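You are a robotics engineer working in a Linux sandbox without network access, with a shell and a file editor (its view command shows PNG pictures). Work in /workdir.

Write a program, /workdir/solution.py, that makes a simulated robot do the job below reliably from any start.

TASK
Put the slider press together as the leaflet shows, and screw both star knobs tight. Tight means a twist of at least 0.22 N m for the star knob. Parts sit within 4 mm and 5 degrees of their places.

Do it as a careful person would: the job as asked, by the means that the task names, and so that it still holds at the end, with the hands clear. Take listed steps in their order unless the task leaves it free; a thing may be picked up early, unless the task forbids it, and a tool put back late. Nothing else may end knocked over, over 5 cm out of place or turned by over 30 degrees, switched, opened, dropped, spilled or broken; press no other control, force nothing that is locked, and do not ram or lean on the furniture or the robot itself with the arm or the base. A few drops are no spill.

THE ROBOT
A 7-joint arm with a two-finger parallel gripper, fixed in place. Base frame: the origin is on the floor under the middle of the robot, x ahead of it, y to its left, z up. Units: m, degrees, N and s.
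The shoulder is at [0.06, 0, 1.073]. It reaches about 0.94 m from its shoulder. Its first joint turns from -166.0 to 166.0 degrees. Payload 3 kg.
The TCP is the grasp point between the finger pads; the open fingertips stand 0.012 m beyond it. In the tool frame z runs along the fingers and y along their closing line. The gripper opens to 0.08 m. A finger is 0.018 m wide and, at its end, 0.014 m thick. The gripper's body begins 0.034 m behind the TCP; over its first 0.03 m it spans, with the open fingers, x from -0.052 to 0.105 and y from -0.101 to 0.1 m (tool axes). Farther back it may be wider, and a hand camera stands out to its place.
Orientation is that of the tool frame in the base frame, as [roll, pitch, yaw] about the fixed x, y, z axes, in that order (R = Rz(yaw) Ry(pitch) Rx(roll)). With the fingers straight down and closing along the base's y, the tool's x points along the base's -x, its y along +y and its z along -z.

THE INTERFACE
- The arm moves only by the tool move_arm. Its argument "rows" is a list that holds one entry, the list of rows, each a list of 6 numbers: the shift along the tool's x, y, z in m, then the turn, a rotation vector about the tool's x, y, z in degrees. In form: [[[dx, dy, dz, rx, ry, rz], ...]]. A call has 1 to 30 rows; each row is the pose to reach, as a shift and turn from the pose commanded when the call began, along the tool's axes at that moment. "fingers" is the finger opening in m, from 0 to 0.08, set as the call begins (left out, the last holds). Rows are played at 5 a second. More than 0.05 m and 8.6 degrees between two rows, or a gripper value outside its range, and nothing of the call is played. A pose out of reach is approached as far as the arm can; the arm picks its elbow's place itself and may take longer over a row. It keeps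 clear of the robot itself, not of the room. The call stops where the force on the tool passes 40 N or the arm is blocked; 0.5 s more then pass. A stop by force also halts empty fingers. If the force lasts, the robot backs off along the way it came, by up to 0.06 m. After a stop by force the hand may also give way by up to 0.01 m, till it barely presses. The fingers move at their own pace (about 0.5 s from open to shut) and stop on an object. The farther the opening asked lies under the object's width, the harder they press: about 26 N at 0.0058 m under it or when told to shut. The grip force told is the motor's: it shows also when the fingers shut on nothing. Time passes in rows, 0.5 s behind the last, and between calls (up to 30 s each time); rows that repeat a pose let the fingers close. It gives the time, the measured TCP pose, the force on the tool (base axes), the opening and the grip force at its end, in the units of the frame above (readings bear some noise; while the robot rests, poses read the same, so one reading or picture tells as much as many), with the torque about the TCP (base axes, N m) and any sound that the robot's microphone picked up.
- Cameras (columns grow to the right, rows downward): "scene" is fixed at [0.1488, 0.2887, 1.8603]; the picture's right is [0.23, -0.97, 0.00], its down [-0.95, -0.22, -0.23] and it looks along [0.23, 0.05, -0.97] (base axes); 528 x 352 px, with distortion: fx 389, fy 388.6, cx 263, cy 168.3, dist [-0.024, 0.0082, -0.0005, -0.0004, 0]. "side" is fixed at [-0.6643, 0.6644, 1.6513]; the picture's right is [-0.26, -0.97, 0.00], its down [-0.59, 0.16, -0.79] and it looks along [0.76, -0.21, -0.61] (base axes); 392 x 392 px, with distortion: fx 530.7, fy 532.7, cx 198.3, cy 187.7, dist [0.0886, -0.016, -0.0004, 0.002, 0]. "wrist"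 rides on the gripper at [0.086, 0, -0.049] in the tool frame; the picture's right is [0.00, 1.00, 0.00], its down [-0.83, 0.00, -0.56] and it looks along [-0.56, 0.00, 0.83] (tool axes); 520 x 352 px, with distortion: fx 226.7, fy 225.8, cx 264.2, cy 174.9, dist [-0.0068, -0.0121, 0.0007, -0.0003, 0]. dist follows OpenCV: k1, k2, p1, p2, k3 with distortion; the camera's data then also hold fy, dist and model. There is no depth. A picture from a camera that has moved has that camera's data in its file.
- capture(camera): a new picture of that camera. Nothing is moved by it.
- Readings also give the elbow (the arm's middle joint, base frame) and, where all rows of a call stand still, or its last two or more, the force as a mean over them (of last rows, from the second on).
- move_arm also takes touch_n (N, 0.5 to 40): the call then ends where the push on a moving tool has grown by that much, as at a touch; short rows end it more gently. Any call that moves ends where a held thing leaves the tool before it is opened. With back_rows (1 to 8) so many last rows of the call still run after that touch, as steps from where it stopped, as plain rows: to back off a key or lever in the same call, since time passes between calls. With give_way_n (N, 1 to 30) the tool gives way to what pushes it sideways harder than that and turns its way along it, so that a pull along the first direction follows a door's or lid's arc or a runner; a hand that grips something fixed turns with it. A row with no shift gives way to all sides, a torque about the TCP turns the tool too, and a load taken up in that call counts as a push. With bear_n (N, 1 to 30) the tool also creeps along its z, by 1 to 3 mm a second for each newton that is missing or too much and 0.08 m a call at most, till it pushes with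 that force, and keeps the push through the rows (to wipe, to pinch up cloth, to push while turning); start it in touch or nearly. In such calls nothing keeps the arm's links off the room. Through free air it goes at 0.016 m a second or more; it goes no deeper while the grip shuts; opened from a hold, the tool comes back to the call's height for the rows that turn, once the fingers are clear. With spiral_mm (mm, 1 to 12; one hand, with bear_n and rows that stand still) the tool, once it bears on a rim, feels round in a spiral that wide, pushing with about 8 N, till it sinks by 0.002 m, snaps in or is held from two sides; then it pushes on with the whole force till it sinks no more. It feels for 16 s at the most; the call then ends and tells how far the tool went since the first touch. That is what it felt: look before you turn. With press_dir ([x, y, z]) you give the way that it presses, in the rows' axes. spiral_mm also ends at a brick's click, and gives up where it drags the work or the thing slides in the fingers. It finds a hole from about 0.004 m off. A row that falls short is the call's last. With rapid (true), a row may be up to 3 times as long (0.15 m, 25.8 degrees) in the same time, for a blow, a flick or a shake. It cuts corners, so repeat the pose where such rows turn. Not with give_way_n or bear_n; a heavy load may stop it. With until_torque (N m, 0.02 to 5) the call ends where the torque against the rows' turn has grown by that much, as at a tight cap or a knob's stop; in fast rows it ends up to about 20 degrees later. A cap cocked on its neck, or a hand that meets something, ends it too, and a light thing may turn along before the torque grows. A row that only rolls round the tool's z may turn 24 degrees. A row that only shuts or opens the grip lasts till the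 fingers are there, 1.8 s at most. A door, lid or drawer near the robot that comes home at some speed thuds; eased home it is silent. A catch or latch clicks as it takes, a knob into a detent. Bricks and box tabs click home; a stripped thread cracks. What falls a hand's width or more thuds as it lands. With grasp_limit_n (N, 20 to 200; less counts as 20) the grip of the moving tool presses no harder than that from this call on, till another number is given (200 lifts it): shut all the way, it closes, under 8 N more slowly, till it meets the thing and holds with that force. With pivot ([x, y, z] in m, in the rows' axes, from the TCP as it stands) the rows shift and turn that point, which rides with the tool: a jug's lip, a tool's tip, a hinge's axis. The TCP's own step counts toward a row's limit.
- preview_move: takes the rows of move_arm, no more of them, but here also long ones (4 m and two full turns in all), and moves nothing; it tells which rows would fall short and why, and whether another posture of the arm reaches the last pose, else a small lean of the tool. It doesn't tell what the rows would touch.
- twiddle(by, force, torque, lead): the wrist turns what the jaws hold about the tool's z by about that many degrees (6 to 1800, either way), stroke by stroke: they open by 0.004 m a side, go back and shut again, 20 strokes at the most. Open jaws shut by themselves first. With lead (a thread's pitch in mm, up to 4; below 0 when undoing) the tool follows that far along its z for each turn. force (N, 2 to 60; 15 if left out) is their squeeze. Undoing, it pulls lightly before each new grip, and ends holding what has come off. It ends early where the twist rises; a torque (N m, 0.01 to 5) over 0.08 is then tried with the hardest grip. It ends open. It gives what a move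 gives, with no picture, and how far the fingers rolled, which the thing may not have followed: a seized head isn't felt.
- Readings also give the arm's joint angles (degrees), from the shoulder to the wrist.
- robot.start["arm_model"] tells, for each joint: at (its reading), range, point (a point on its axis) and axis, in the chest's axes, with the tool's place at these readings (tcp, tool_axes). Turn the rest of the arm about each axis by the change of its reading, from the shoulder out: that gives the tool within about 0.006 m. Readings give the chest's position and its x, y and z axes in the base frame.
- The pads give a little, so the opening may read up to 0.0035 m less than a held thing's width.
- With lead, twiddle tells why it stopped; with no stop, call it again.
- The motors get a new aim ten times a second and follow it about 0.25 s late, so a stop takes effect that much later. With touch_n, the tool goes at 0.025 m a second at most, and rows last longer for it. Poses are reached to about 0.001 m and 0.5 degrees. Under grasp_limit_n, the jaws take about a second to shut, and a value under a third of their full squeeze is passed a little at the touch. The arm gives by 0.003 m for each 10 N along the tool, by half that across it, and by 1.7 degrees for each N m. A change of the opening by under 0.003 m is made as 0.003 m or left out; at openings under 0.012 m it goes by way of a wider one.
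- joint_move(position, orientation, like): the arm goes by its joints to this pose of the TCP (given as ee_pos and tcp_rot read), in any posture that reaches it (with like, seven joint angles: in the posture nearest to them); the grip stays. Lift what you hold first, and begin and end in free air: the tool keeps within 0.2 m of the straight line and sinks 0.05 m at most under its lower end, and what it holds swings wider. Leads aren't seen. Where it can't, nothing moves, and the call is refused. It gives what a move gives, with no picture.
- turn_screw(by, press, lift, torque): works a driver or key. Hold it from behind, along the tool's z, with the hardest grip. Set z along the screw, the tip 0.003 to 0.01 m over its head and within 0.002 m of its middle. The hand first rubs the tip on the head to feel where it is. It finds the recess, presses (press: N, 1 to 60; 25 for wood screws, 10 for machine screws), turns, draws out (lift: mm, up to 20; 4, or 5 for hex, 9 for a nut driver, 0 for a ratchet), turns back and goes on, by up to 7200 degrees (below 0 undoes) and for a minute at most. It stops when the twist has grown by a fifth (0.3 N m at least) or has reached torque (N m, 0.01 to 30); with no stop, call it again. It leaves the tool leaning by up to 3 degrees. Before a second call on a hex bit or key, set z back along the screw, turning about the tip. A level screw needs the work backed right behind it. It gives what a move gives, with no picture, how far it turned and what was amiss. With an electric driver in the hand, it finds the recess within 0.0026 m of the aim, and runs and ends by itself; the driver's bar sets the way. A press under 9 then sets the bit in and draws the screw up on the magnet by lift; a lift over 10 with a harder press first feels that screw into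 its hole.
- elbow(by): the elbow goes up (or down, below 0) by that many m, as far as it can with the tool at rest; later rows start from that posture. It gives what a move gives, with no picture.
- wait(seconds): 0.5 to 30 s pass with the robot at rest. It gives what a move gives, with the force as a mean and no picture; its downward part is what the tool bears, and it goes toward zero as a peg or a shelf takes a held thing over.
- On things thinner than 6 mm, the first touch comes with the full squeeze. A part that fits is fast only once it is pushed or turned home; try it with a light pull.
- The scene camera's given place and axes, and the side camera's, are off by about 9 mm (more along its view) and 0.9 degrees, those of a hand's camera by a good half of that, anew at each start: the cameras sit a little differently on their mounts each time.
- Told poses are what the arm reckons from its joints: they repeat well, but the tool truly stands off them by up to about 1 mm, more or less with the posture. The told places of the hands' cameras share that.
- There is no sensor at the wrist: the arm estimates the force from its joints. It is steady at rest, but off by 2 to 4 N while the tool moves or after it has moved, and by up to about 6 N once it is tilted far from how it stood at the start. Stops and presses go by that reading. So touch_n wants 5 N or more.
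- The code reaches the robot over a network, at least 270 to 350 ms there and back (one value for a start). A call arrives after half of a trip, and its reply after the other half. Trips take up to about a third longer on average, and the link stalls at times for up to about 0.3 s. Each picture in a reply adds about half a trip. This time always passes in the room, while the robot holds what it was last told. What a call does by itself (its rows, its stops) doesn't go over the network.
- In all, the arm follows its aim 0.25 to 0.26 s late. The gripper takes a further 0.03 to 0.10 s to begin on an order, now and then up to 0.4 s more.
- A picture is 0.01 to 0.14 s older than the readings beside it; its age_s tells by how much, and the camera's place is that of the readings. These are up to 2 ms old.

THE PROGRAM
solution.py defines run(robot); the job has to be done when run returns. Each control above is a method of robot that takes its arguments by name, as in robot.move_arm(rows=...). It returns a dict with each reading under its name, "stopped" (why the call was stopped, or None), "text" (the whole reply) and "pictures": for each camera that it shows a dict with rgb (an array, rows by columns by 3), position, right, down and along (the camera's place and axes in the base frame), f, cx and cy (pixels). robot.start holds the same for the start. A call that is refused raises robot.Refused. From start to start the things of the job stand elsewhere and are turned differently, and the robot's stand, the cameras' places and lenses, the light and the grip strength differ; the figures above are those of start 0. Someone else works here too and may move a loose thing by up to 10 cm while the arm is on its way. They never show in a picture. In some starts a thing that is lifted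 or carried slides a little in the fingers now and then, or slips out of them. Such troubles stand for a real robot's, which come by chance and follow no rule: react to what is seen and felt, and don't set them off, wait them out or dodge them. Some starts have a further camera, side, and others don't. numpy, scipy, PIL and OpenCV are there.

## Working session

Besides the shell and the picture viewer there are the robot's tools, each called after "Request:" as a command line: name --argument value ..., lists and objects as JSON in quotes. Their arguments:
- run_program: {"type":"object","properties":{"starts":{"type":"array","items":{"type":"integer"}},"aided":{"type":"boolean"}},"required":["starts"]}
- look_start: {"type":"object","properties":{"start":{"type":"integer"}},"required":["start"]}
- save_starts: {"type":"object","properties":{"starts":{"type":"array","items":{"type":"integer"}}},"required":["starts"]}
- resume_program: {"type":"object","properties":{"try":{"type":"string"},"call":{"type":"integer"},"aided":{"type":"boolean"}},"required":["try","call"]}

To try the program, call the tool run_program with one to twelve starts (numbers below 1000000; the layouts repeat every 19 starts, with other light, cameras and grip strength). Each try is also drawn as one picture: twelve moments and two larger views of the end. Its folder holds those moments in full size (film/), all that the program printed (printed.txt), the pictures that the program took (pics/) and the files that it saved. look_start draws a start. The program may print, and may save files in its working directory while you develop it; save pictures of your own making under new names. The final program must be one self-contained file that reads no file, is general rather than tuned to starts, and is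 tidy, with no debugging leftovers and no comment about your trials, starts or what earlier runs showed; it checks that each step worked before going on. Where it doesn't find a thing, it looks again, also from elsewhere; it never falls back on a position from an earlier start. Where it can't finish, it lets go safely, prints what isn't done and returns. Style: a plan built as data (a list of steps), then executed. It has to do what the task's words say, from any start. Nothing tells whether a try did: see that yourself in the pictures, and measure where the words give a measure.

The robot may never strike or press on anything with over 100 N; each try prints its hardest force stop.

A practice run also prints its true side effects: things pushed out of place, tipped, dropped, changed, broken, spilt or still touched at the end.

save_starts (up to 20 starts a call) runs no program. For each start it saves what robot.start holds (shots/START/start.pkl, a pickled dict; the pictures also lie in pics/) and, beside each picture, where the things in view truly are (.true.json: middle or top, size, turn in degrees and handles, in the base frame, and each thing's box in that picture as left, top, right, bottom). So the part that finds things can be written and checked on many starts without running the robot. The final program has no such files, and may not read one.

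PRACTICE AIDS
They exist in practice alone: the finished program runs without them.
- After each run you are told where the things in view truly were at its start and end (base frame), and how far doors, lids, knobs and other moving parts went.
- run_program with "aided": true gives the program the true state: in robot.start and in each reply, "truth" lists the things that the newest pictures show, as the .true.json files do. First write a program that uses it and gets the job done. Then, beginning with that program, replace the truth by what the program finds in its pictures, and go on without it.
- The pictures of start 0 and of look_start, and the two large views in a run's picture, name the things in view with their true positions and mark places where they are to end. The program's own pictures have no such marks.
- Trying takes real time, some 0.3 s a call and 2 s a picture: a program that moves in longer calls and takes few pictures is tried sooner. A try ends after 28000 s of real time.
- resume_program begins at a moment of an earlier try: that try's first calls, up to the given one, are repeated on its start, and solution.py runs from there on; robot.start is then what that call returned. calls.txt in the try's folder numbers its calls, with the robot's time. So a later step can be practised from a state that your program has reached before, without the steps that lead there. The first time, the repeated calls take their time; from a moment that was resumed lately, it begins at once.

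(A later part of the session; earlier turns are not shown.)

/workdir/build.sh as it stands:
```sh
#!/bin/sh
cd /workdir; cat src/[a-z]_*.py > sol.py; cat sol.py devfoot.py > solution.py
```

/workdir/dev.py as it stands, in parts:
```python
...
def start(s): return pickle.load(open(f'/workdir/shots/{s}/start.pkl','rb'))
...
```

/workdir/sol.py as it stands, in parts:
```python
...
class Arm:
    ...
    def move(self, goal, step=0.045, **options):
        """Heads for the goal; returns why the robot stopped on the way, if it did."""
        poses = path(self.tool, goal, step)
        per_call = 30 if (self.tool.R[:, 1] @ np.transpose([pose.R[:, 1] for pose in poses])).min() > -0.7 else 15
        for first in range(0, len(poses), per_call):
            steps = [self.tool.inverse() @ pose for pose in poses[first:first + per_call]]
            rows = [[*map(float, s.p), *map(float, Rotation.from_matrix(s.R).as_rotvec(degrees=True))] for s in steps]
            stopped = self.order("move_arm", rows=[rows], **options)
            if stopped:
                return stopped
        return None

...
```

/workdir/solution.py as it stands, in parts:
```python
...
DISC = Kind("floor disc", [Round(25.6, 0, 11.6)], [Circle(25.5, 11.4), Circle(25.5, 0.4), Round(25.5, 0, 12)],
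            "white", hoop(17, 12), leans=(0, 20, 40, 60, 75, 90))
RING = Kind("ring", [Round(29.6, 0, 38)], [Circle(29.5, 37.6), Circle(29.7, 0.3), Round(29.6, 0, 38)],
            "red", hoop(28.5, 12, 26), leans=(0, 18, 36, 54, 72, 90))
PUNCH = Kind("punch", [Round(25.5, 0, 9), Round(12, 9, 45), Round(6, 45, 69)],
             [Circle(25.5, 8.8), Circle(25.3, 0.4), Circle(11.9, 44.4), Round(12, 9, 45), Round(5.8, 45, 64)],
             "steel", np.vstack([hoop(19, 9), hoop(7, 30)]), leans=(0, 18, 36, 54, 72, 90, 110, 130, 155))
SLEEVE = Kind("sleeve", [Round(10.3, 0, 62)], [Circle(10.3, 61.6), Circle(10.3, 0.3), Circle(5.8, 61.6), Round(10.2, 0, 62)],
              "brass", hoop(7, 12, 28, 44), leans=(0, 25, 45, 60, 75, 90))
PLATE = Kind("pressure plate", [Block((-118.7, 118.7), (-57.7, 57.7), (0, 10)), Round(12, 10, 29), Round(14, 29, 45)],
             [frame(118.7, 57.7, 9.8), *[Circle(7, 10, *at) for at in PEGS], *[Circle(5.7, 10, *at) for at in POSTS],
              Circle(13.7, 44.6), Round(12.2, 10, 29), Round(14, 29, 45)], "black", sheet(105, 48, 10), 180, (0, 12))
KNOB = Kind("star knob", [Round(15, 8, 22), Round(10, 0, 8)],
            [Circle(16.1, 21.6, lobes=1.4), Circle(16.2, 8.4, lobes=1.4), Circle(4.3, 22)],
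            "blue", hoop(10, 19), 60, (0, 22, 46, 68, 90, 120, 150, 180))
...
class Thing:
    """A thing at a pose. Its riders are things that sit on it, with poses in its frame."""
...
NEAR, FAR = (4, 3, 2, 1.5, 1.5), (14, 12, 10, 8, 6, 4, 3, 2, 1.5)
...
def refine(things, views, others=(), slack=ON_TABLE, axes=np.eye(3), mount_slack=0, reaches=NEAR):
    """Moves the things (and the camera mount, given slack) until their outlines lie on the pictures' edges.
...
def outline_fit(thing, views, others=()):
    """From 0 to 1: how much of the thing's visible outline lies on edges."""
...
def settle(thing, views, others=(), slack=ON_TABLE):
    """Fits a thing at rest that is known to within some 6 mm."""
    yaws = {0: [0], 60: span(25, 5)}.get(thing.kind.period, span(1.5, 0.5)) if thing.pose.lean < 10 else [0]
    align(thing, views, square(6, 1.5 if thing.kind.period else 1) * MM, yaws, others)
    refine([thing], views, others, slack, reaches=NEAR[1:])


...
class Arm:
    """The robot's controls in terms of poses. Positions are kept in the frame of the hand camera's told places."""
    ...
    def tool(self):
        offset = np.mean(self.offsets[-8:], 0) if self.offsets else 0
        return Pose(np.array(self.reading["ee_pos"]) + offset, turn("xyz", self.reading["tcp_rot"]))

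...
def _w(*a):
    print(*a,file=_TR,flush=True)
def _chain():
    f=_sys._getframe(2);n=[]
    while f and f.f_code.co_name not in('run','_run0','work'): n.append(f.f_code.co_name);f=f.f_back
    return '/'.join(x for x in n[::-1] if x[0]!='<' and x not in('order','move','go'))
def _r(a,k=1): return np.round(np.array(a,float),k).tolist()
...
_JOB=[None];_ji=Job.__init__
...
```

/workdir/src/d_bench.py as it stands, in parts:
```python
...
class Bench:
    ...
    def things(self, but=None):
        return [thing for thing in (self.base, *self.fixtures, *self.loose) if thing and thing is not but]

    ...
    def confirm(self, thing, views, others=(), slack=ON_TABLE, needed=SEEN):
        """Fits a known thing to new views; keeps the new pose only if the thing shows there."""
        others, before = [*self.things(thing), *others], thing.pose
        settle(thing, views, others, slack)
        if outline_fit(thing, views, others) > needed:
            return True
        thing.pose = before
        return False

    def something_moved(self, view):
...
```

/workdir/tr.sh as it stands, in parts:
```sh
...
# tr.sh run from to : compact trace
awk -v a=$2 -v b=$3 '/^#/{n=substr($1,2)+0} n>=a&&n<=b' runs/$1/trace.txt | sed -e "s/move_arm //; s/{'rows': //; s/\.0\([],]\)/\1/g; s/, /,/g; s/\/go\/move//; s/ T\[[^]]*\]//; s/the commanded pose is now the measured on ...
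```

Request:
run_program --starts '[22,24,26,37,28,29]' --aided true

```text
start 22: the program ran to its end; ended at 1079 s after 377 calls; force stops 0; side effects: none; picture: runs/023_start22/film.png
truly, at the start (base frame, m): press base middle [0.368, 0.436, 0.793], turned 73.0 degrees; floor disc middle [0.105, 0.716, 0.75], turned 114.0 degrees; mould ring middle [-0.01, 0.738, 0.759], turned -135.0 degrees; patty punch middle [0.274, 0.658, 0.778], turned -45.0 degrees; floor disc middle [0.129, 0.514, 0.75], turned -45.0 degrees; mould ring middle [0.202, 0.586, 0.763], turned -45.0 degrees; patty punch middle [0.505, 0.274, 0.778], turned -46.0 degrees; floor disc middle [0.143, 0.645, 0.75], turned -45.0 degrees; mould ring middle [0.156, 0.776, 0.763], turned -45.0 degrees; patty punch middle [0.593, -0.018, 0.774], turned -137.0 degrees; floor disc middle [-0.068, 0.677, 0.746], turned 53.0 degrees; mould ring middle [0.088, 0.584, 0.763], turned 128.0 degrees; patty punch middle [0.589, 0.112, 0.778], turned -20.0 degrees; pressure plate middle [0.644, 0.293, 0.767], turned -46.0 degrees; spacer sleeve middle [0.482, 0.193, 0.775], turned 22.0 degrees; spacer sleeve middle [0.542, 0.067, 0.775], turned -76.0 degrees
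truly, at the end (base frame, m): press base middle [0.367, 0.436, 0.793], turned 73.0 degrees; floor disc middle [0.421, 0.467, 0.764], turned 79.0 degrees; mould ring middle [0.421, 0.466, 0.777], turned 170.0 degrees; patty punch middle [0.421, 0.466, 0.804], turned -76.0 degrees; floor disc middle [0.396, 0.382, 0.764], turned -62.0 degrees; mould ring middle [0.339, 0.492, 0.777], turned -102.0 degrees; patty punch middle [0.395, 0.382, 0.804], turned -11.0 degrees; floor disc middle [0.313, 0.407, 0.764], turned -81.0 degrees; mould ring middle [0.395, 0.382, 0.777], turned -61.0 degrees; patty punch middle [0.339, 0.491, 0.804], turned -75.0 degrees; floor disc middle [0.338, 0.492, 0.764], turned 37.0 degrees; mould ring middle [0.314, 0.407, 0.777], turned 174.0 degrees; patty punch middle [0.313, 0.407, 0.804], turned 15.0 degrees; pressure plate middle [0.368, 0.437, 0.843], turned -107.0 degrees; spacer sleeve middle [0.396, 0.536, 0.789], turned 53.0 degrees; spacer sleeve middle [0.337, 0.337, 0.789], turned -43.0 degrees
seat ring, attempt 1: something is not where it was

start 24: the program ran to its end; ended at 1009 s after 347 calls; force stops 0; side effects: none; picture: runs/023_start24/film.png
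truly, at the start (base frame, m): press base middle [0.443, 0.394, 0.793], turned -43.0 degrees; floor disc middle [0.042, 0.63, 0.746], turned -71.0 degrees; mould ring middle [0.127, 0.724, 0.759], turned 1.0 degrees; patty punch middle [0.38, 0.623, 0.778], turned -45.0 degrees; floor disc middle [0.185, 0.525, 0.75], turned -87.0 degrees; mould ring middle [0.308, 0.551, 0.763], turned -45.0 degrees; patty punch middle [0.595, 0.225, 0.778], turned -46.0 degrees; floor disc middle [0.249, 0.61, 0.75], turned -45.0 degrees; mould ring middle [0.262, 0.74, 0.763], turned -45.0 degrees; patty punch middle [0.815, 0.063, 0.774], turned -40.0 degrees; floor disc middle [0.148, 0.601, 0.75], turned -143.0 degrees; mould ring middle [0.303, 0.664, 0.763], turned -120.0 degrees; patty punch middle [0.656, 0.168, 0.778], turned -139.0 degrees; pressure plate middle [0.734, 0.244, 0.767], turned -46.0 degrees; spacer sleeve middle [0.732, -0.025, 0.771], turned 10.0 degrees; spacer sleeve middle [0.546, 0.172, 0.775], turned -30.0 degrees
truly, at the end (base frame, m): press base middle [0.443, 0.393, 0.793], turned -43.0 degrees; floor disc middle [0.381, 0.392, 0.764], turned -106.0 degrees; mould ring middle [0.446, 0.332, 0.777], turned -63.0 degrees; patty punch middle [0.445, 0.332, 0.804], turned -84.0 degrees; floor disc middle [0.439, 0.455, 0.764], turned -151.0 degrees; mould ring middle [0.504, 0.395, 0.777], turned -77.0 degrees; patty punch middle [0.504, 0.395, 0.804], turned -29.0 degrees; floor disc middle [0.446, 0.333, 0.764], turned -97.0 degrees; mould ring middle [0.439, 0.455, 0.777], turned -4.0 degrees; patty punch middle [0.381, 0.392, 0.804], turned 12.0 degrees; floor disc middle [0.504, 0.395, 0.764], turned 177.0 degrees; mould ring middle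 [0.381, 0.392, 0.777], turned -137.0 degrees; patty punch middle [0.439, 0.455, 0.804], turned -137.0 degrees; pressure plate middle [0.442, 0.394, 0.843], turned -43.0 degrees; spacer sleeve middle [0.366, 0.465, 0.789], turned 67.0 degrees; spacer sleeve middle [0.518, 0.323, 0.789], turned -12.0 degrees

start 26: the program ran to its end; ended at 1089 s after 372 calls; force stops 0; side effects: none; picture: runs/023_start26/film.png
truly, at the start (base frame, m): press base middle [0.378, 0.441, 0.793], turned 7.0 degrees; floor disc middle [0.095, 0.611, 0.75], turned -21.0 degrees; mould ring middle [0.181, 0.687, 0.763], turned 8.0 degrees; patty punch middle [0.309, 0.694, 0.778], turned -45.0 degrees; floor disc middle [0.139, 0.534, 0.75], turned -97.0 degrees; mould ring middle [0.237, 0.622, 0.763], turned -45.0 degrees; patty punch middle [0.538, 0.295, 0.778], turned -45.0 degrees; floor disc middle [-0.037, 0.703, 0.746], turned 88.0 degrees; mould ring middle [0.192, 0.811, 0.763], turned -45.0 degrees; patty punch middle [0.597, 0.236, 0.778], turned -45.0 degrees; floor disc middle [0.027, 0.768, 0.746], turned 138.0 degrees; mould ring middle [0.25, 0.752, 0.763], turned -45.0 degrees; patty punch middle [0.588, 0.078, 0.778], turned -128.0 degrees; pressure plate middle [0.677, 0.316, 0.767], turned -45.0 degrees; spacer sleeve middle [0.501, 0.222, 0.775], turned 173.0 degrees; spacer sleeve middle [0.665, 0.093, 0.771], turned 61.0 degrees
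truly, at the end (base frame, m): press base middle [0.377, 0.441, 0.793], turned 8.0 degrees; floor disc middle [0.427, 0.405, 0.764], turned -53.0 degrees; mould ring middle [0.416, 0.49, 0.777], turned 12.0 degrees; patty punch middle [0.416, 0.49, 0.804], turned -31.0 degrees; floor disc middle [0.328, 0.479, 0.764], turned -62.0 degrees; mould ring middle [0.426, 0.405, 0.777], turned -69.0 degrees; patty punch middle [0.328, 0.479, 0.804], turned -11.0 degrees; floor disc middle [0.416, 0.49, 0.764], turned 75.0 degrees; mould ring middle [0.34, 0.394, 0.777], turned -2.0 degrees; patty punch middle [0.339, 0.395, 0.804], turned 21.0 degrees; floor disc middle [0.339, 0.394, 0.764], turned 151.0 degrees; mould ring middle [0.328, 0.478, 0.777], turned -46.0 degrees; patty punch middle [0.427, 0.406, 0.804], turned -91.0 degrees; pressure plate middle [0.378, 0.442, 0.843], turned 8.0 degrees; spacer sleeve middle [0.275, 0.427, 0.789], turned -161.0 degrees; spacer sleeve middle [0.48, 0.455, 0.789], turned 88.0 degrees
seat floor disc, attempt 1: the fingers shut to 0 mm, not on the floor disc

start 37: the program ran to its end; ended at 1126 s after 388 calls; force stops 0; side effects: none; picture: runs/023_start37/film.png
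truly, at the start (base frame, m): press base middle [0.532, 0.354, 0.793], turned -155.0 degrees; floor disc middle [0.268, 0.6, 0.75], turned -156.0 degrees; mould ring middle [0.126, 0.589, 0.759], turned 138.0 degrees; patty punch middle [0.45, 0.552, 0.778], turned -45.0 degrees; floor disc middle [0.28, 0.389, 0.75], turned -72.0 degrees; mould ring middle [0.378, 0.48, 0.763], turned -45.0 degrees; patty punch middle [0.925, 0.021, 0.774], turned -74.0 degrees; floor disc middle [0.32, 0.539, 0.75], turned -45.0 degrees; mould ring middle [0.222, 0.684, 0.759], turned -19.0 degrees; patty punch middle [0.718, 0.085, 0.778], turned 82.0 degrees; floor disc middle [0.223, 0.476, 0.75], turned -15.0 degrees; mould ring middle [0.383, 0.642, 0.763], turned -15.0 degrees; patty punch middle [0.761, 0.004, 0.778], turned -9.0 degrees; pressure plate middle [0.818, 0.175, 0.767], turned -45.0 degrees; spacer sleeve middle [0.677, 0.15, 0.775], turned -45.0 degrees; spacer sleeve middle [0.766, -0.108, 0.771], turned -150.0 degrees
truly, at the end (base frame, m): press base middle [0.53, 0.353, 0.793], turned -155.0 degrees; floor disc middle [0.552, 0.412, 0.764], turned 148.0 degrees; mould ring middle [0.472, 0.374, 0.777], turned 140.0 degrees; patty punch middle [0.472, 0.374, 0.804], turned -14.0 degrees; floor disc middle [0.508, 0.297, 0.764], turned -89.0 degrees; mould ring middle [0.507, 0.297, 0.777], turned 29.0 degrees; patty punch middle [0.507, 0.297, 0.804], turned -7.0 degrees; floor disc middle [0.587, 0.333, 0.764], turned -69.0 degrees; mould ring middle [0.587, 0.333, 0.777], turned -61.0 degrees; patty punch middle [0.587, 0.334, 0.804], turned 109.0 degrees; floor disc middle [0.472, 0.374, 0.764], turned 8.0 degrees; mould ring middle [0.552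, 0.412, 0.777], turned -86.0 degrees; patty punch middle [0.552, 0.412, 0.804], turned -1.0 degrees; pressure plate middle [0.53, 0.354, 0.843], turned 25.0 degrees; spacer sleeve middle [0.436, 0.31, 0.789], turned -2.0 degrees; spacer sleeve middle [0.624, 0.397, 0.789], turned -99.0 degrees
seat punch, attempt 1: something is not where it was
seat pressure plate, attempt 1: the pressure plate is not seen to sit in its place

start 28: the program ran to its end; ended at 1041 s after 347 calls; force stops 0; side effects: none; picture: runs/023_start28/film.png
truly, at the start (base frame, m): press base middle [0.578, 0.439, 0.793], turned 67.0 degrees; floor disc middle [0.224, 0.631, 0.75], turned -45.0 degrees; mould ring middle [0.186, 0.722, 0.759], turned -160.0 degrees; patty punch middle [0.486, 0.658, 0.778], turned -45.0 degrees; floor disc middle [0.342, 0.514, 0.75], turned -45.0 degrees; mould ring middle [0.414, 0.586, 0.763], turned -45.0 degrees; patty punch middle [0.798, -0.019, 0.774], turned -33.0 degrees; floor disc middle [0.355, 0.645, 0.75], turned -45.0 degrees; mould ring middle [0.315, 0.735, 0.763], turned 23.0 degrees; patty punch middle [0.761, 0.206, 0.778], turned -48.0 degrees; floor disc middle [0.283, 0.573, 0.75], turned -45.0 degrees; mould ring middle [0.427, 0.717, 0.763], turned -45.0 degrees; patty punch middle [0.817, 0.145, 0.778], turned -48.0 degrees; pressure plate middle [0.845, 0.282, 0.767], turned -48.0 degrees; spacer sleeve middle [0.894, 0.09, 0.771], turned 15.0 degrees; spacer sleeve middle [0.651, 0.161, 0.775], turned 31.0 degrees
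truly, at the end (base frame, m): press base middle [0.577, 0.439, 0.793], turned 67.0 degrees; floor disc middle [0.634, 0.463, 0.764], turned -91.0 degrees; mould ring middle [0.598, 0.382, 0.777], turned 178.0 degrees; patty punch middle [0.634, 0.464, 0.804], turned -67.0 degrees; floor disc middle [0.555, 0.497, 0.764], turned -65.0 degrees; mould ring middle [0.633, 0.463, 0.777], turned -65.0 degrees; patty punch middle [0.52, 0.416, 0.804], turned 7.0 degrees; floor disc middle [0.52, 0.416, 0.764], turned -74.0 degrees; mould ring middle [0.52, 0.416, 0.777], turned 84.0 degrees; patty punch middle [0.555, 0.497, 0.804], turned -18.0 degrees; floor disc middle [0.598, 0.382, 0.764], turned -58.0 degrees; mould ring middle [0.555, 0.498, 0.777], turned -97.0 degrees; patty punch middle [0.598, 0.382, 0.804], turned 1.0 degrees; pressure plate middle [0.577, 0.44, 0.843], turned 66.0 degrees; spacer sleeve middle [0.618, 0.535, 0.789], turned -31.0 degrees; spacer sleeve middle [0.535, 0.344, 0.789], turned 34.0 degrees

start 29: the program ran to its end; ended at 991 s after 346 calls; force stops 0; side effects: none; picture: runs/023_start29/film.png
truly, at the start (base frame, m): press base middle [0.547, 0.332, 0.793], turned 123.0 degrees; floor disc middle [0.224, 0.561, 0.75], turned -45.0 degrees; mould ring middle [0.23, 0.686, 0.759], turned -172.0 degrees; patty punch middle [0.486, 0.588, 0.778], turned -45.0 degrees; floor disc middle [0.342, 0.443, 0.75], turned -45.0 degrees; mould ring middle [0.282, 0.504, 0.763], turned 137.0 degrees; patty punch middle [0.699, 0.182, 0.778], turned -43.0 degrees; floor disc middle [0.306, 0.623, 0.75], turned 147.0 degrees; mould ring middle [0.404, 0.68, 0.763], turned 140.0 degrees; patty punch middle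 [0.795, -0.093, 0.774], turned -42.0 degrees; floor disc middle [0.148, 0.612, 0.746], turned -150.0 degrees; mould ring middle [0.407, 0.527, 0.763], turned 154.0 degrees; patty punch middle [0.842, -0.04, 0.774], turned 42.0 degrees; pressure plate middle [0.837, 0.209, 0.767], turned -43.0 degrees; spacer sleeve middle [0.709, 0.072, 0.775], turned 109.0 degrees; spacer sleeve middle [0.874, 0.019, 0.771], turned -99.0 degrees
truly, at the end (base frame, m): press base middle [0.546, 0.332, 0.793], turned 124.0 degrees; floor disc middle [0.557, 0.394, 0.764], turned -119.0 degrees; mould ring middle [0.485, 0.345, 0.777], turned 161.0 degrees; patty punch middle [0.557, 0.394, 0.804], turned -89.0 degrees; floor disc middle [0.485, 0.346, 0.764], turned -62.0 degrees; mould ring middle [0.557, 0.394, 0.777], turned -173.0 degrees; patty punch middle [0.485, 0.345, 0.804], turned -5.0 degrees; floor disc middle [0.606, 0.32, 0.764], turned 104.0 degrees; mould ring middle [0.533, 0.273, 0.777], turned 84.0 degrees; patty punch middle [0.605, 0.32, 0.804], turned -11.0 degrees; floor disc middle [0.534, 0.273, 0.764], turned 133.0 degrees; mould ring middle [0.605, 0.32, 0.777], turned 118.0 degrees; patty punch middle [0.534, 0.272, 0.804], turned 42.0 degrees; pressure plate middle [0.545, 0.333, 0.843], turned -56.0 degrees; spacer sleeve middle [0.602, 0.246, 0.789], turned 115.0 degrees; spacer sleeve middle [0.488, 0.419, 0.789], turned -44.0 degrees
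```

```bash
cd /workdir; ls runs | tail -8; for s in 22 24 26 37 28 29; do echo "== $s"; grep -nE "TROUBLE|SLID|examine|scan" runs/023_start$s/trace.txt | cut -c1-200; grep "touch short" runs/023_start$s/trace.txt | awk '{printf "%s ",$3}'; echo; grep twiddle runs/023_start$s/trace.txt | sed -E "s/.*'torque': ([0-9.]+).*\] (.*)\{'fingers rolled': ([-0-9.]+).*/\1:\3:\2/" | cut -c1-22 | tr '\n' '|'; echo; done
```

```text
021_start6
022_start1
023_start22
023_start24
023_start26
023_start28
023_start29
023_start37
== 22
147:   hold ring was [-0.3, 0.0, 35.2] d [0.0, 0.0, 6.1] rot [0.0, 0.0, 0.0] ev 0.73 truth-est [-1.5, 0.0, -0.5] tilt 0/0.1 SLID
190:!!! TROUBLE something is not where it was
210:   examine punch True d [0.0, 0.3, 0.0] at [223.0, 730.7, 778.5] ev 0.79 truth-est [-1.0, 0.3, -0.5] tilt 0/0.0
0.3 0.1 -0.0 -0.1 0.6 -0.1 -0.1 -0.3 -0.3 0.1 0.0 -0.1 0.1 0.1 0.8 7.6 -0.4 7.2 6.7 7.4 -0.5 
0.3:1010.0: |0.3:910.0: |0.3:234.0:the twist at|0.3:1.0:the twist at t|0.4:1.0:the twist at t|0.3:1050.0: |0.3:900.0: |0.3:209.0:the twist at|0.3:1.0:the twist at t|0.4:0.0:the twist at t|
== 24
170:   hold ring was [0.3, -0.1, 35.2] d [0.0, -0.0, -1.6] rot [0.0, 0.0, 0.0] ev 0.62 truth-est [1.8, 0.7, -2.0] tilt 0/0.3 SLID
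-0.5 -0.5 0.1 -0.4 -0.2 1.8 1.7 -0.1 -0.1 -0.1 -0.1 -0.4 -0.0 0.0 -0.1 0.9 -0.4 -0.6 
0.3:1060.0: |0.3:900.0: |0.3:199.0:the twist at|0.3:1.0:the twist at t|0.4:1.0:the twist at t|0.3:1060.0: |0.3:900.0: |0.3:209.0:the twist at|0.3:0.0:the twist at t|0.4:1.0:the twist at t|
== 26
58:!!! TROUBLE the fingers shut to 0 mm, not on the floor disc
79:   examine floor disc True d [-0.1, 0.0, 0.0] at [61.3, 838.8, 745.8] ev 0.81 truth-est [-0.3, -0.8, 0.2] tilt 0/0.0
-0.3 -0.4 -0.1 2.0 1.6 -0.2 0.1 -0.1 -0.1 -0.1 -0.3 -0.4 -0.0 0.0 0.1 0.7 7.4 -0.1 -0.6 
0.3:1050.0: |0.3:900.0: |0.3:209.0:the twist at|0.3:2.0:the twist at t|0.4:1.0:the twist at t|0.3:1020.0: |0.3:900.0: |0.3:235.0:the twist at|0.3:0.0:the twist at t|0.4:1.0:the twist at t|
== 37
244:!!! TROUBLE something is not where it was
265:   examine punch True d [0.3, 0.2, 0.0] at [791.5, 57.2, 778.5] ev 0.83 truth-est [0.5, 0.8, -0.5] tilt 0/0.0
304:   hold punch was [-0.1, 0.1, 41.7] d [0.0, -0.0, 1.6] rot [0.0, 0.0, 0.0] ev 0.58 truth-est [-0.8, -0.3, 1.4] tilt 1/0.4 SLID
450:!!! TROUBLE the pressure plate is not seen to sit in its place
471:   examine pressure plate True d [0.0, 0.3, 0.3] at [531.0, 353.4, 842.8] ev 0.63 truth-est [1.0, 0.6, 0.2] tilt 0/0.1
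-0.2 0.1 -0.1 -0.3 -0.5 0.2 -0.3 0.2 -0.0 -1.2 -0.4 0.0 0.2 0.2 0.3 -0.2 -0.5 
0.3:1040.0: |0.3:900.0: |0.3:235.0:the twist at|0.3:1.0:the twist at t|0.4:1.0:the twist at t|0.3:1020.0: |0.3:900.0: |0.3:260.0:the twist at|0.3:1.0:the twist at t|0.4:1.0:the twist at t|
== 28
-0.4 -0.1 0.2 2.6 0.2 -0.3 -0.0 -0.3 0.1 -0.1 -0.0 0.3 -0.1 0.0 0.4 0.6 -0.5 -0.3 
0.3:1050.0: |0.3:900.0: |0.3:234.0:the twist at|0.3:1.0:the twist at t|0.4:1.0:the twist at t|0.3:1030.0: |0.3:900.0: |0.3:234.0:the twist at|0.3:0.0:the twist at t|0.4:1.0:the twist at t|
== 29
120:   hold floor disc was [-0.7, -0.0, 15.7] d [0.0, 0.0, 1.8] rot [0.0, 0.0, 0.0] ev 0.46 truth-est [1.0, -0.7, 2.1] tilt 0/0.3 SLID
333:   hold punch was [-0.1, -0.1, 42.3] d [0.0, -0.0, 1.5] rot [0.0, 0.0, 0.0] ev 0.57 truth-est [0.1, -2.0, 1.3] tilt 0/0.2 SLID
-0.2 0.3 -0.3 -1.8 -0.1 -0.3 -0.0 -0.5 -0.2 -0.3 0.3 -1.8 -0.3 -0.3 3.5 0.9 -0.6 -0.9 
0.3:1050.0: |0.3:900.0: |0.3:216.0:the twist at|0.3:1.0:the twist at t|0.4:1.0:the twist at t|0.3:1050.0: |0.3:900.0: |0.3:209.0:the twist at|0.3:1.0:the twist at t|0.4:1.0:the twist at t|
```

```bash
cd /workdir; sed -n 425,480p runs/023_start37/trace.txt | sed -e "s/move_arm //; s/{'rows': //; s/\.0\([],]\)/\1/g; s/, /,/g; s/ T\[[^]]*\]//; s/the commanded pose is now the measured one//" | cut -c1-200; grep -h "confirm" runs/023_start*/trace.txt runs/018_start*/trace.txt | awk '{k=$2; if($3!="True"&&$3!="False")k=k" "$3; for(i=1;i<=NF;i++) if($i=="ev") print k, $(i+1)}' | sort | awk '{k=$1; v=$NF; a[k]=a[k]" "v; n[k]++} END{for(k in a){split(a[k],x," "); print k, n[k], x[1],x[2],x[3],x[4],x[5],x[6], "med", x[int(n[k]/2)]}}'
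```

```text
#294 t601 seat/fetch/travel '11:[-40.4,-402.9,10.3,0.2,0.5,34.4]','fingers': 0.042} -> [817.4,174.3,876.4] [179.9,-0.5,-149.9] F[-0.2,0.9,-0.3] w42.2 g0 j[7,57,11,59,-10,65,-13]  
#295 t602 seat/fetch/travel '1:[-1,0.1,25.7,0.1,-0.5,0.1]'} -> [818.3,175.1,851.9] [-179.6,0.1,-150.4] F[-0.1,0.6,1] w42.2 g0 j[7,59,10,60,-10,62,-12]  
#296 seat/fetch/look/look capture
   confirm pressure plate True d [0.16,0.39,0] yaw -0.03 at [817.8,174,744] ev 0.78 truth-est [0.2,1,0.5] tilt 0/0.0
#297 t605 seat/fetch '5:[0.2,0.5,41.2,-0.4,0.1,-0.4]','touch_n': 12} -> [818,175.1,809.9] [-179.9,0.2,-149.9] F[0.9,0.5,0.9] w42.2 g0 j[7,63,10,59,-10,59,-13]  
#298 t608 seat/fetch '6:[-0,0.1,29.2,-0.1,0.2,0.1]','touch_n': 12} -> [818.4,175.1,780.6] [179.8,-0.2,-149.9] F[1,0,0.7] w42.2 g0 j[8,67,10,56,-10,58,-13]  
#299 t610 seat/fetch/grip '3:[0,0,0,0,0,0]','fingers': 0.0} -> [818.3,175.3,780.7] [179.8,-0.2,-149.9] F[0.8,0.2,0.7] w27.9 g34 j[8,67,10,56,-10,58,-13]  
   choose n=2 0.0s pressure plate at [531,354,820] lean 0 tool [0,0.2,37] roll 63 tilt 0 w28/37 room 24.6 reach 217 effort 0.0
#300 t612 seat/insert/travel/rise '5:[0.4,0.4,-121,-0,0,0]'} -> [817.8,175,901.3] [179.8,-0.3,-149.9] F[1,0.1,-4.1] w27.9 g34 j[7,55,11,59,-9,67,-13]  
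#301 t615 seat/insert/travel '9:[157.9,299.7,-5.5,0.3,0.2,-69.8]'} -> [531.4,354.7,908.4] [179.9,0,-80] F[1,-1.5,-3.1] w27.9 g34 j[6,23,32,118,-17,44,-52]  
#302 seat/insert/check_hold/look/look capture
   hold pressure plate was [0.1,-0.1,37] d [0.2,0.4,-0.4] rot [0,0.1,0.1] ev 0.81 truth-est [1.2,0.9,0.4] tilt 0/0.2 
   confirm base True d [-0.26,0.04,0] yaw -0.35 at [530.4,353.7,740] ev 0.68 truth-est [1.6,0.3,-0.5] tilt 0/0.0
#303 t617 seat/insert '1:[-0.7,0.2,7.1,-0.1,0.1,0.4]','touch_n': 14} -> [531.7,354.6,902] [179.9,0,-80.5] F[-0.3,-0.7,-1.7] w27.9 g34 j[6,23,32,118,-18,43,-51]  
#304 seat/insert/check_hold/look/look capture
   hold pressure plate was [0.3,0.3,36.6] d [-0.5,-0,0] rot [0,0.1,0] ev 0.82 truth-est [1,1.3,-0.1] tilt 0/0.2 
#305 t620 seat/insert '2:[0.2,0.8,7.6,-0.2,-0,-0.2]','touch_n': 12} -> [530,355,894.5] [179.9,0,-80.5] F[0.5,-0.6,-3.6] w27.9 g34 j[7,24,31,118,-18,42,-50]  
#306 t621 seat/insert '2:[0.9,-0.8,7.1,-0.2,-0,-0.2]','touch_n': 8} -> [530.9,354,886.8] [179.7,0,-80.2] F[0.4,-0.2,-2.8] w27.9 g34 j[7,25,31,118,-19,42,-50]  
#307 t625 seat/insert/press_home/touch_down/touch_down '15:[-0.3,-0.3,37.4,0,-0,0.1]','touch_n': 8} -> [531.5,354.5,856.7] [179.8,0,-80.2] F[-0.2,-1.3,-1.1] w27.9 g34 j[8,29,29,118,-22,39,-48] stopped
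   touch short 0.3 lateral before [-0,-0.3] after [0.6,0.2]
#308 t626 seat/insert/let_go/grip '3:[0,0,0,0,0,0]','fingers': 0.0369} -> [530.4,354.5,856.7] [179.8,0,-80.2] F[0.9,0,-0.3] w36.9 g0 j[8,28,29,118,-22,39,-48]  
#309 t628 seat/insert/look_back/rise '3:[-0,0.2,-70,0,-0,0]'} -> [530.4,354.9,926.9] [179.8,0,-80.2] F[1.4,0.9,0.1] w36.9 g0 j[5,21,33,118,-15,46,-52]  
#310 seat/insert/look_back/look/look capture
   confirm base True d [4.23,-2.76,0] yaw -0.45 at [534.4,350.6,740] ev 0.38 truth-est [-2.4,3.4,-0.5] tilt 0/0.0
   confirm pressure plate True d [0.34,0.05,0] yaw 0.10 at [530.5,353.4,820] ev 0.76 truth-est [1.5,0.6,0.5] tilt 0/0.0
!!! TROUBLE the pressure plate is not seen to sit in its place
#311 t631 survey/find_base/look_at/travel '9:[42.1,72.6,-84.1,-4.2,7.1,63.2]','fingers': 0.08} -> [466.8,300.8,1011.5] [179.8,-8.1,-143.5] F[1.2,-0.9,0] w79.7 g0 j[8,1,29,125,-0,62,0]  
#312 survey/find_base/look_at/look/look capture
#313 t636 survey/find_base/look_at/travel '8:[90.2,-305.5,12,-4.9,-0.2,36.1]','fingers': 0.08} -> [575.9,1.8,1012.6] [-179.6,-8.2,180] F[1.2,0.2,-1] w79.7 g0 j[-10,3,10,123,-1,63,1]  
#314 survey/find_base/look_at/look/look capture
#315 t640 survey/look_along/look_at/travel '4:[-134.2,2.6,-18,-0.4,-0.2,-0.3]','fingers': 0.08} -> [710.7,3.7,1010.9] [179.9,-7.9,-179.9] F[0.1,1,0.3] w79.7 g0 j[-7,26,9,90,-4,72,3]  
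#316 survey/look_along/look_at/look/look capture
#317 t643 survey/look_along/look_at/travel '5:[127,152.9,17.6,2.4,0.1,-16.3]','fingers': 0.08} -> [582.4,155.6,1010.9] [-180,-8.1,-163.5] F[-0.2,-1.7,-0.1] w79.7 g0 j[0,8,17,117,-2,64,2]  
#318 survey/look_along/look_at/look/look capture
#319 t645 survey/look_along/look_at/travel '5:[76.8,193.3,10.6,3.1,-0.1,-22.2]','fingers': 0.08} -> [452.4,318.4,1011.7] [-179.9,-7.5,-141.1] F[1,0.3,0.1] w79.7 g0 j[11,1,28,125,-0,61,0]  
#320 survey/look_along/look_at/look/look capture
#321 t648 survey/look_along/look_at/travel '5:[-11.9,172.8,-1.4,2.4,0.5,-18.4]','fingers': 0.08} -> [352.6,460.7,1010.9] [-179.9,-8.2,-122.2] F[1.2,0.7,0.2] w79.7 g0 j[22,10,36,116,-6,64,4]  
#322 survey/look_along/look_at/look/look capture
#323 t650 survey/look_along/look_at/travel '5:[-80.5,181.2,-12.2,2.1,-0.2,-15.8]','fingers': 0.08} -> [243.3,626.3,1012.1] [179.9,-7.9,-106.7] F[0.6,-0.4,0.1] w79.7 g0 j[41,32,41,89,-20,75,12]  
#324 survey/look_along/look_at/look/look capture
#325 t665 survey/take_stock/inspect/look_round/look_at/travel '15:[161.2,-328.6,75.8,-7.3,-5.6,106.2]','fingers': 0.08} -> [510.4,369.6,957.6] [179.9,-0.3,147.1] F[0,0.1,0.7] w79.7 g0 j[22,14,18,118,-
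#326 survey/take_stock/inspect/look_round/look_at/look/look capture
#327 t670 survey/take_stock/inspect/look_round/look_at/travel '12:[-25.5,-27.8,-1.1,0.3,-0.2,-89.8]','fingers': 0.08} -> [517,332.6,959] [-180,-0.3,-123.1] F[0,0.1,0.4] w79.7 g0 j[10,12,26,122,-7,48,-
#328 survey/take_stock/inspect/look_round/look_at/look/look capture
#329 t673 survey/take_stock/inspect/look_round/look_at/travel '12:[-26.1,-26.4,0.3,0.2,-0.2,-90]','fingers': 0.08} -> [553.2,340.9,958.8] [-179.7,-0.1,-33] F[-0.3,-0.2,1.8] w79.7 g0 j[-2,20,39,114,-16
#330 survey/take_stock/inspect/look_round/look_at/look/look capture
   examine pressure plate True d [0,0.3,0.3] at [531,353.4,842.8] ev 0.63 truth-est [1,0.6,0.2] tilt 0/0.1
   choose n=13392 0.7s star knob at [609,95,744] lean 0 tool [0,0,18] roll -30 tilt 0 w35/49 room 12.2 reach 238 effort -3.8
#331 t679 seat/fetch/travel '15:[138.2,118.2,58.1,-0.3,0.4,119.3]','fingers': 0.049} -> [604.3,165.9,900.9] [-179.8,-0.1,-152.3] F[0.8,0.4,-0.3] w48.7 g0 j[2,18,15,123,-7,40,-6]  
#332 t681 seat/fetch/travel '6:[27.6,-63.9,24.2,-0.2,-0,47.7]','fingers': 0.049} -> [609.2,96.6,877.6] [179.9,-0.1,159.8] F[0.4,0,0.8] w48.7 g0 j[4,18,6,126,-3,36,32]  
#333 t683 seat/fetch/travel '2:[-0.5,-0.1,45.9,0.1,-0.1,-0.2]'} -> [609.7,96.9,831.1] [180,-0.1,160] F[0.7,-0.6,-0.3] w48.7 g0 j[5,24,5,125,-4,31,33]  
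#334 seat/fetch/look/look capture
   confirm star knob True d [0.34,0.11,0] yaw -0.28 at [609.6,95.1,744] ev 0.81 
#335 t686 seat/fetch '4:[-0.4,-0.2,39.4,0,-0.1,-0]','touch_n': 12} -> [610,96,792.1] [180,-0.1,160] F[0.6,0.6,-0.1] w48.7 g0 j[5,30,4,124,-4,26,33]  
#336 t688 seat/fetch '7:[0.2,0.5,30.4,0,-0.1,-0]','touch_n': 12} -> [610.2,96.7,762.1] [-179.8,0.3,160.1] F[0.2,-0.1,0.7] w48.7 g0 j[6,34,3,123,-5,23,34]  
#337 t690 seat/fetch/grip '3:[0,0,0,0,0,0]','fingers': 0.0} -> [610.4,96.6,761.3] [-179.8,0.3,160.1] F[0.3,-0.1,0.7] w35.0 g34 j[6,34,3,123,-5,23,34]  
star 60 0.70 0.70 0.74 0.74 0.76 0.76 med 0.81
base 380 0.38 0.48 0.54 0.56 0.56 0.57 med 0.76
punch 81 0.05 0.58 0.63 0.63 0.64 0.64 med 0.72
ring 81 0.59 0.73 0.74 0.75 0.75 0.78 med 0.84
pressure 20 0.56 0.65 0.68 0.68 0.69 0.70 med 0.74
floor 82 0.68 0.68 0.68 0.69 0.69 0.70 med 0.80
sleeve 40 0.66 0.72 0.72 0.73 0.73 0.73 med 0.79
```

View /workdir/runs/023_start37/film.png

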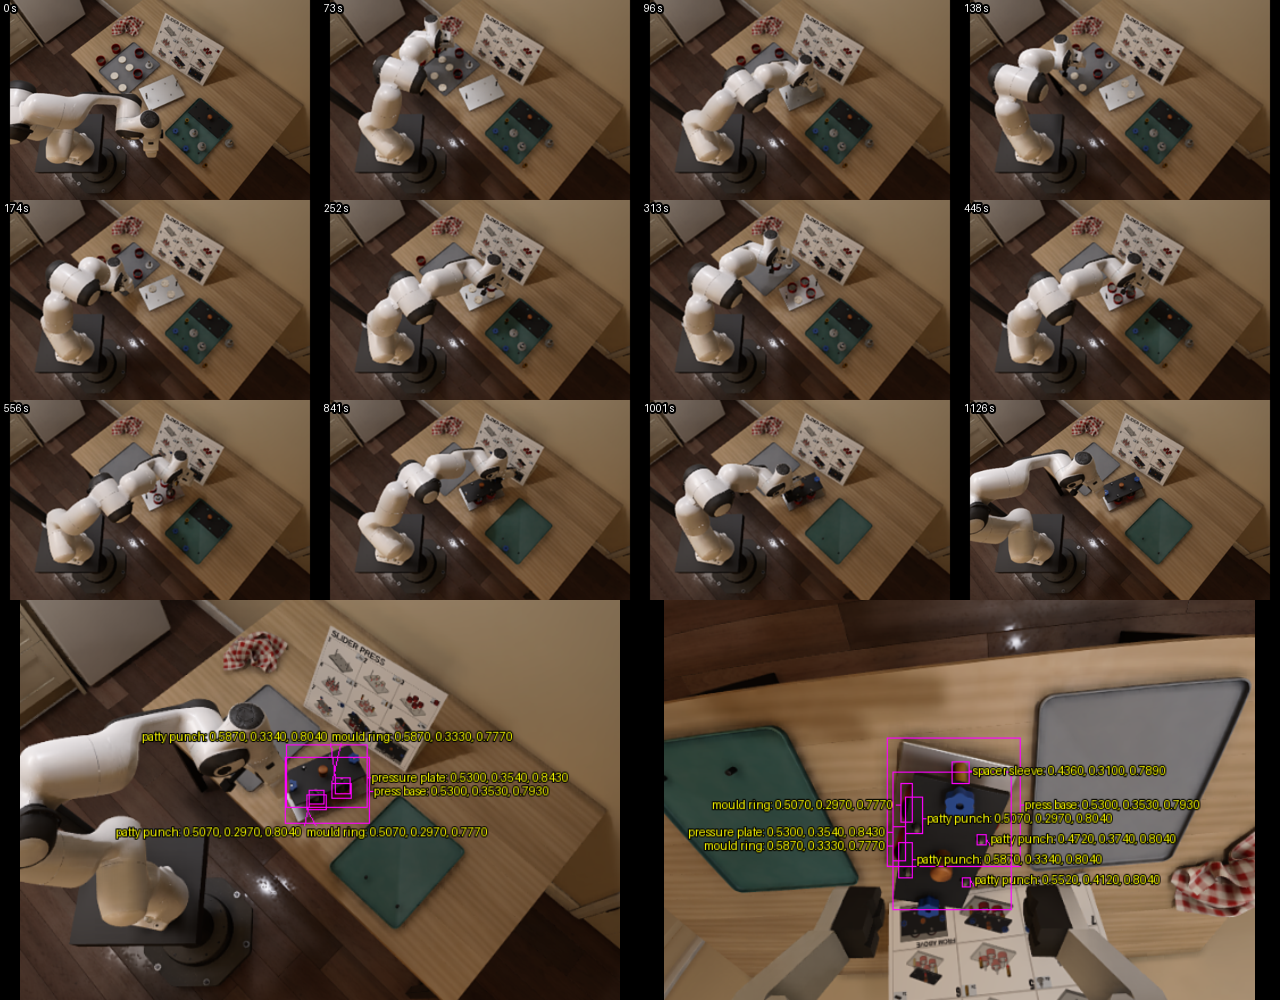

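```bash
cd /workdir; grep -nE "left the tool|thud" runs/01[4-8]_start*/trace.txt | sed -e "s/move_arm //; s/{'rows': //; s/\.0\([],]\)/\1/g; s/, /,/g; s/ T\[[^]]*\]//; s/ j\[[^]]*\]//" | cut -c1-300 | head -12; grep -n "0.05" runs/023_start*/trace.txt | grep "ev 0.05"
```

```text
runs/015_start1/trace.txt:118:#97 t173 seat/travel/go/move '9:[-86.6,-355.8,-0.1,0.2,-0.5,-31.1]'} -> [344.1,502.3,880.9] [-179.5,0.4,-98.8] F[0.1,1.2,-0.2] w0.0 g35  {'heard': 'thud'}
runs/015_start4/trace.txt:83:#70 t134 seat/travel/rise/go/move '5:[-0.4,0,-121,-0,0,0]'} -> [152.2,631.6,848.9] [-179.9,0,-80] F[-1.6,-0.1,0.5] w0.0 g20 stopped in row 4: the held thing left the tool; the commanded pose is now the measured one 
runs/015_start4/trace.txt:84:!!! TROUBLE stopped in row 4: the held thing left the tool; the commanded pose is now the measured one
runs/015_start6/trace.txt:245:#194 t329 seat/travel/go/move '7:[-138.7,277.9,-1,0.3,-0.3,-28.9]'} -> [523.9,383.9,907.5] [-179.6,-0.1,-121] F[-0.2,1,0.1] w0.0 g20 stopped in row 5: the held thing left the tool; the commanded pose is now the measured one {'heard': 'thud'}
runs/015_start6/trace.txt:246:!!! TROUBLE stopped in row 5: the held thing left the tool; the commanded pose is now the measured one
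runs/015_start9/trace.txt:282:#225 t385 seat/travel/rise/go/move '5:[0,0,-121,0,0,0]'} -> [485.7,660.1,895.6] [-180,0,-100.5] F[1.7,0.2,-1] w0.0 g26 stopped in row 5: the held thing left the tool; the commanded pose is now the measured one 
runs/015_start9/trace.txt:283:!!! TROUBLE stopped in row 5: the held thing left the tool; the commanded pose is now the measured one
runs/023_start37/trace.txt:243:   confirm punch False d [0.0, 0.0, 0.0] yaw 0.00 at [760.0, 3.4, 744.0] ev 0.05 truth-est [32.0, 54.6, -0.5] tilt 0/0.0
```

```bash
cd /workdir; python - <<'E'
p='src/d_bench.py';s=open(p).read()
def rep(a,b):
    global s
    assert s.count(a)==1,(s.count(a),a)
    s=s.replace(a,b)
rep('''        others, before = [*self.things(thing), *others], thing.pose
        settle(thing, views, others, slack)
        if outline_fit(thing, views, others) > needed:
            return True
        thing.pose = before
        return False
''','''        others = [*self.things(thing), *others]
        guesses = stayed, shifted = [Thing(thing.kind, thing.pose, thing.riders) for _ in range(2)]
        refine([stayed], views, others, slack, reaches=NEAR[1:])
        settle(shifted, views, others, slack)
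        fits = [outline_fit(guess, views, others) for guess in guesses]
        if max(fits) > needed:
            thing.pose = guesses[np.argmax(fits)].pose
        return max(fits) > needed
''')
open(p,'w').write(s)
E
cat > devdrop.py <<'E'


# ======== development: deliberate drops
_rng=[None];_plan={};_state={'held':None,'at':None}
_order=Arm.order
def order(self,control,**kw):
    j=_JOB[0]
    if _rng[0] is None:
        _rng[0]=np.random.default_rng(int(np.asarray(self.robot.start['pictures']['wrist']['rgb']).sum())%100000)
        for k,n in ((DISC,4),(RING,4),(PUNCH,4),(SLEEVE,2),(PLATE,1),(KNOB,2)):
            if _rng[0].random()<(.5 if k is PLATE else 1): _plan[k]=int(_rng[0].integers(n))
    c=_chain()
    if j.held is not None and control=='move_arm' and 'insert/travel' in c:
        k=j.held.kind
        if _state['held'] is not j.held:
            _state['held']=j.held;_state['at']=None
            if k in _plan and sum(r.kind is k for r in j.bench.base.riders)==_plan[k]:
                del _plan[k];_state['at']=int(_rng[0].integers(2,5 if k is PLATE else 11))
        if _state['at'] is not None:
            rows=kw['rows'][0]
            if _state['at']<=len(rows) or 'rise' not in c:
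                n=max(1,min(_state['at'],len(rows)-1));_state['at']=None
                _order(self,control,rows=[rows[:n]])
                _w('!!! DROP',k.name,_r(self.tool.p*1000))
                _order(self,control,rows=[[[0.]*6]*4],fingers=float(min(.08,self.opening+.005)))
                _order(self,control,rows=[[[0.]*6]*4],fingers=0.)
                return 'the held thing left the tool'
            _state['at']-=len(rows)
    return _order(self,control,**kw)
Arm.order=order
E
./build.sh; cat devdrop.py >> solution.py; python -c "import solution"; rm -f trace.txt
```

```text
(no output)
```

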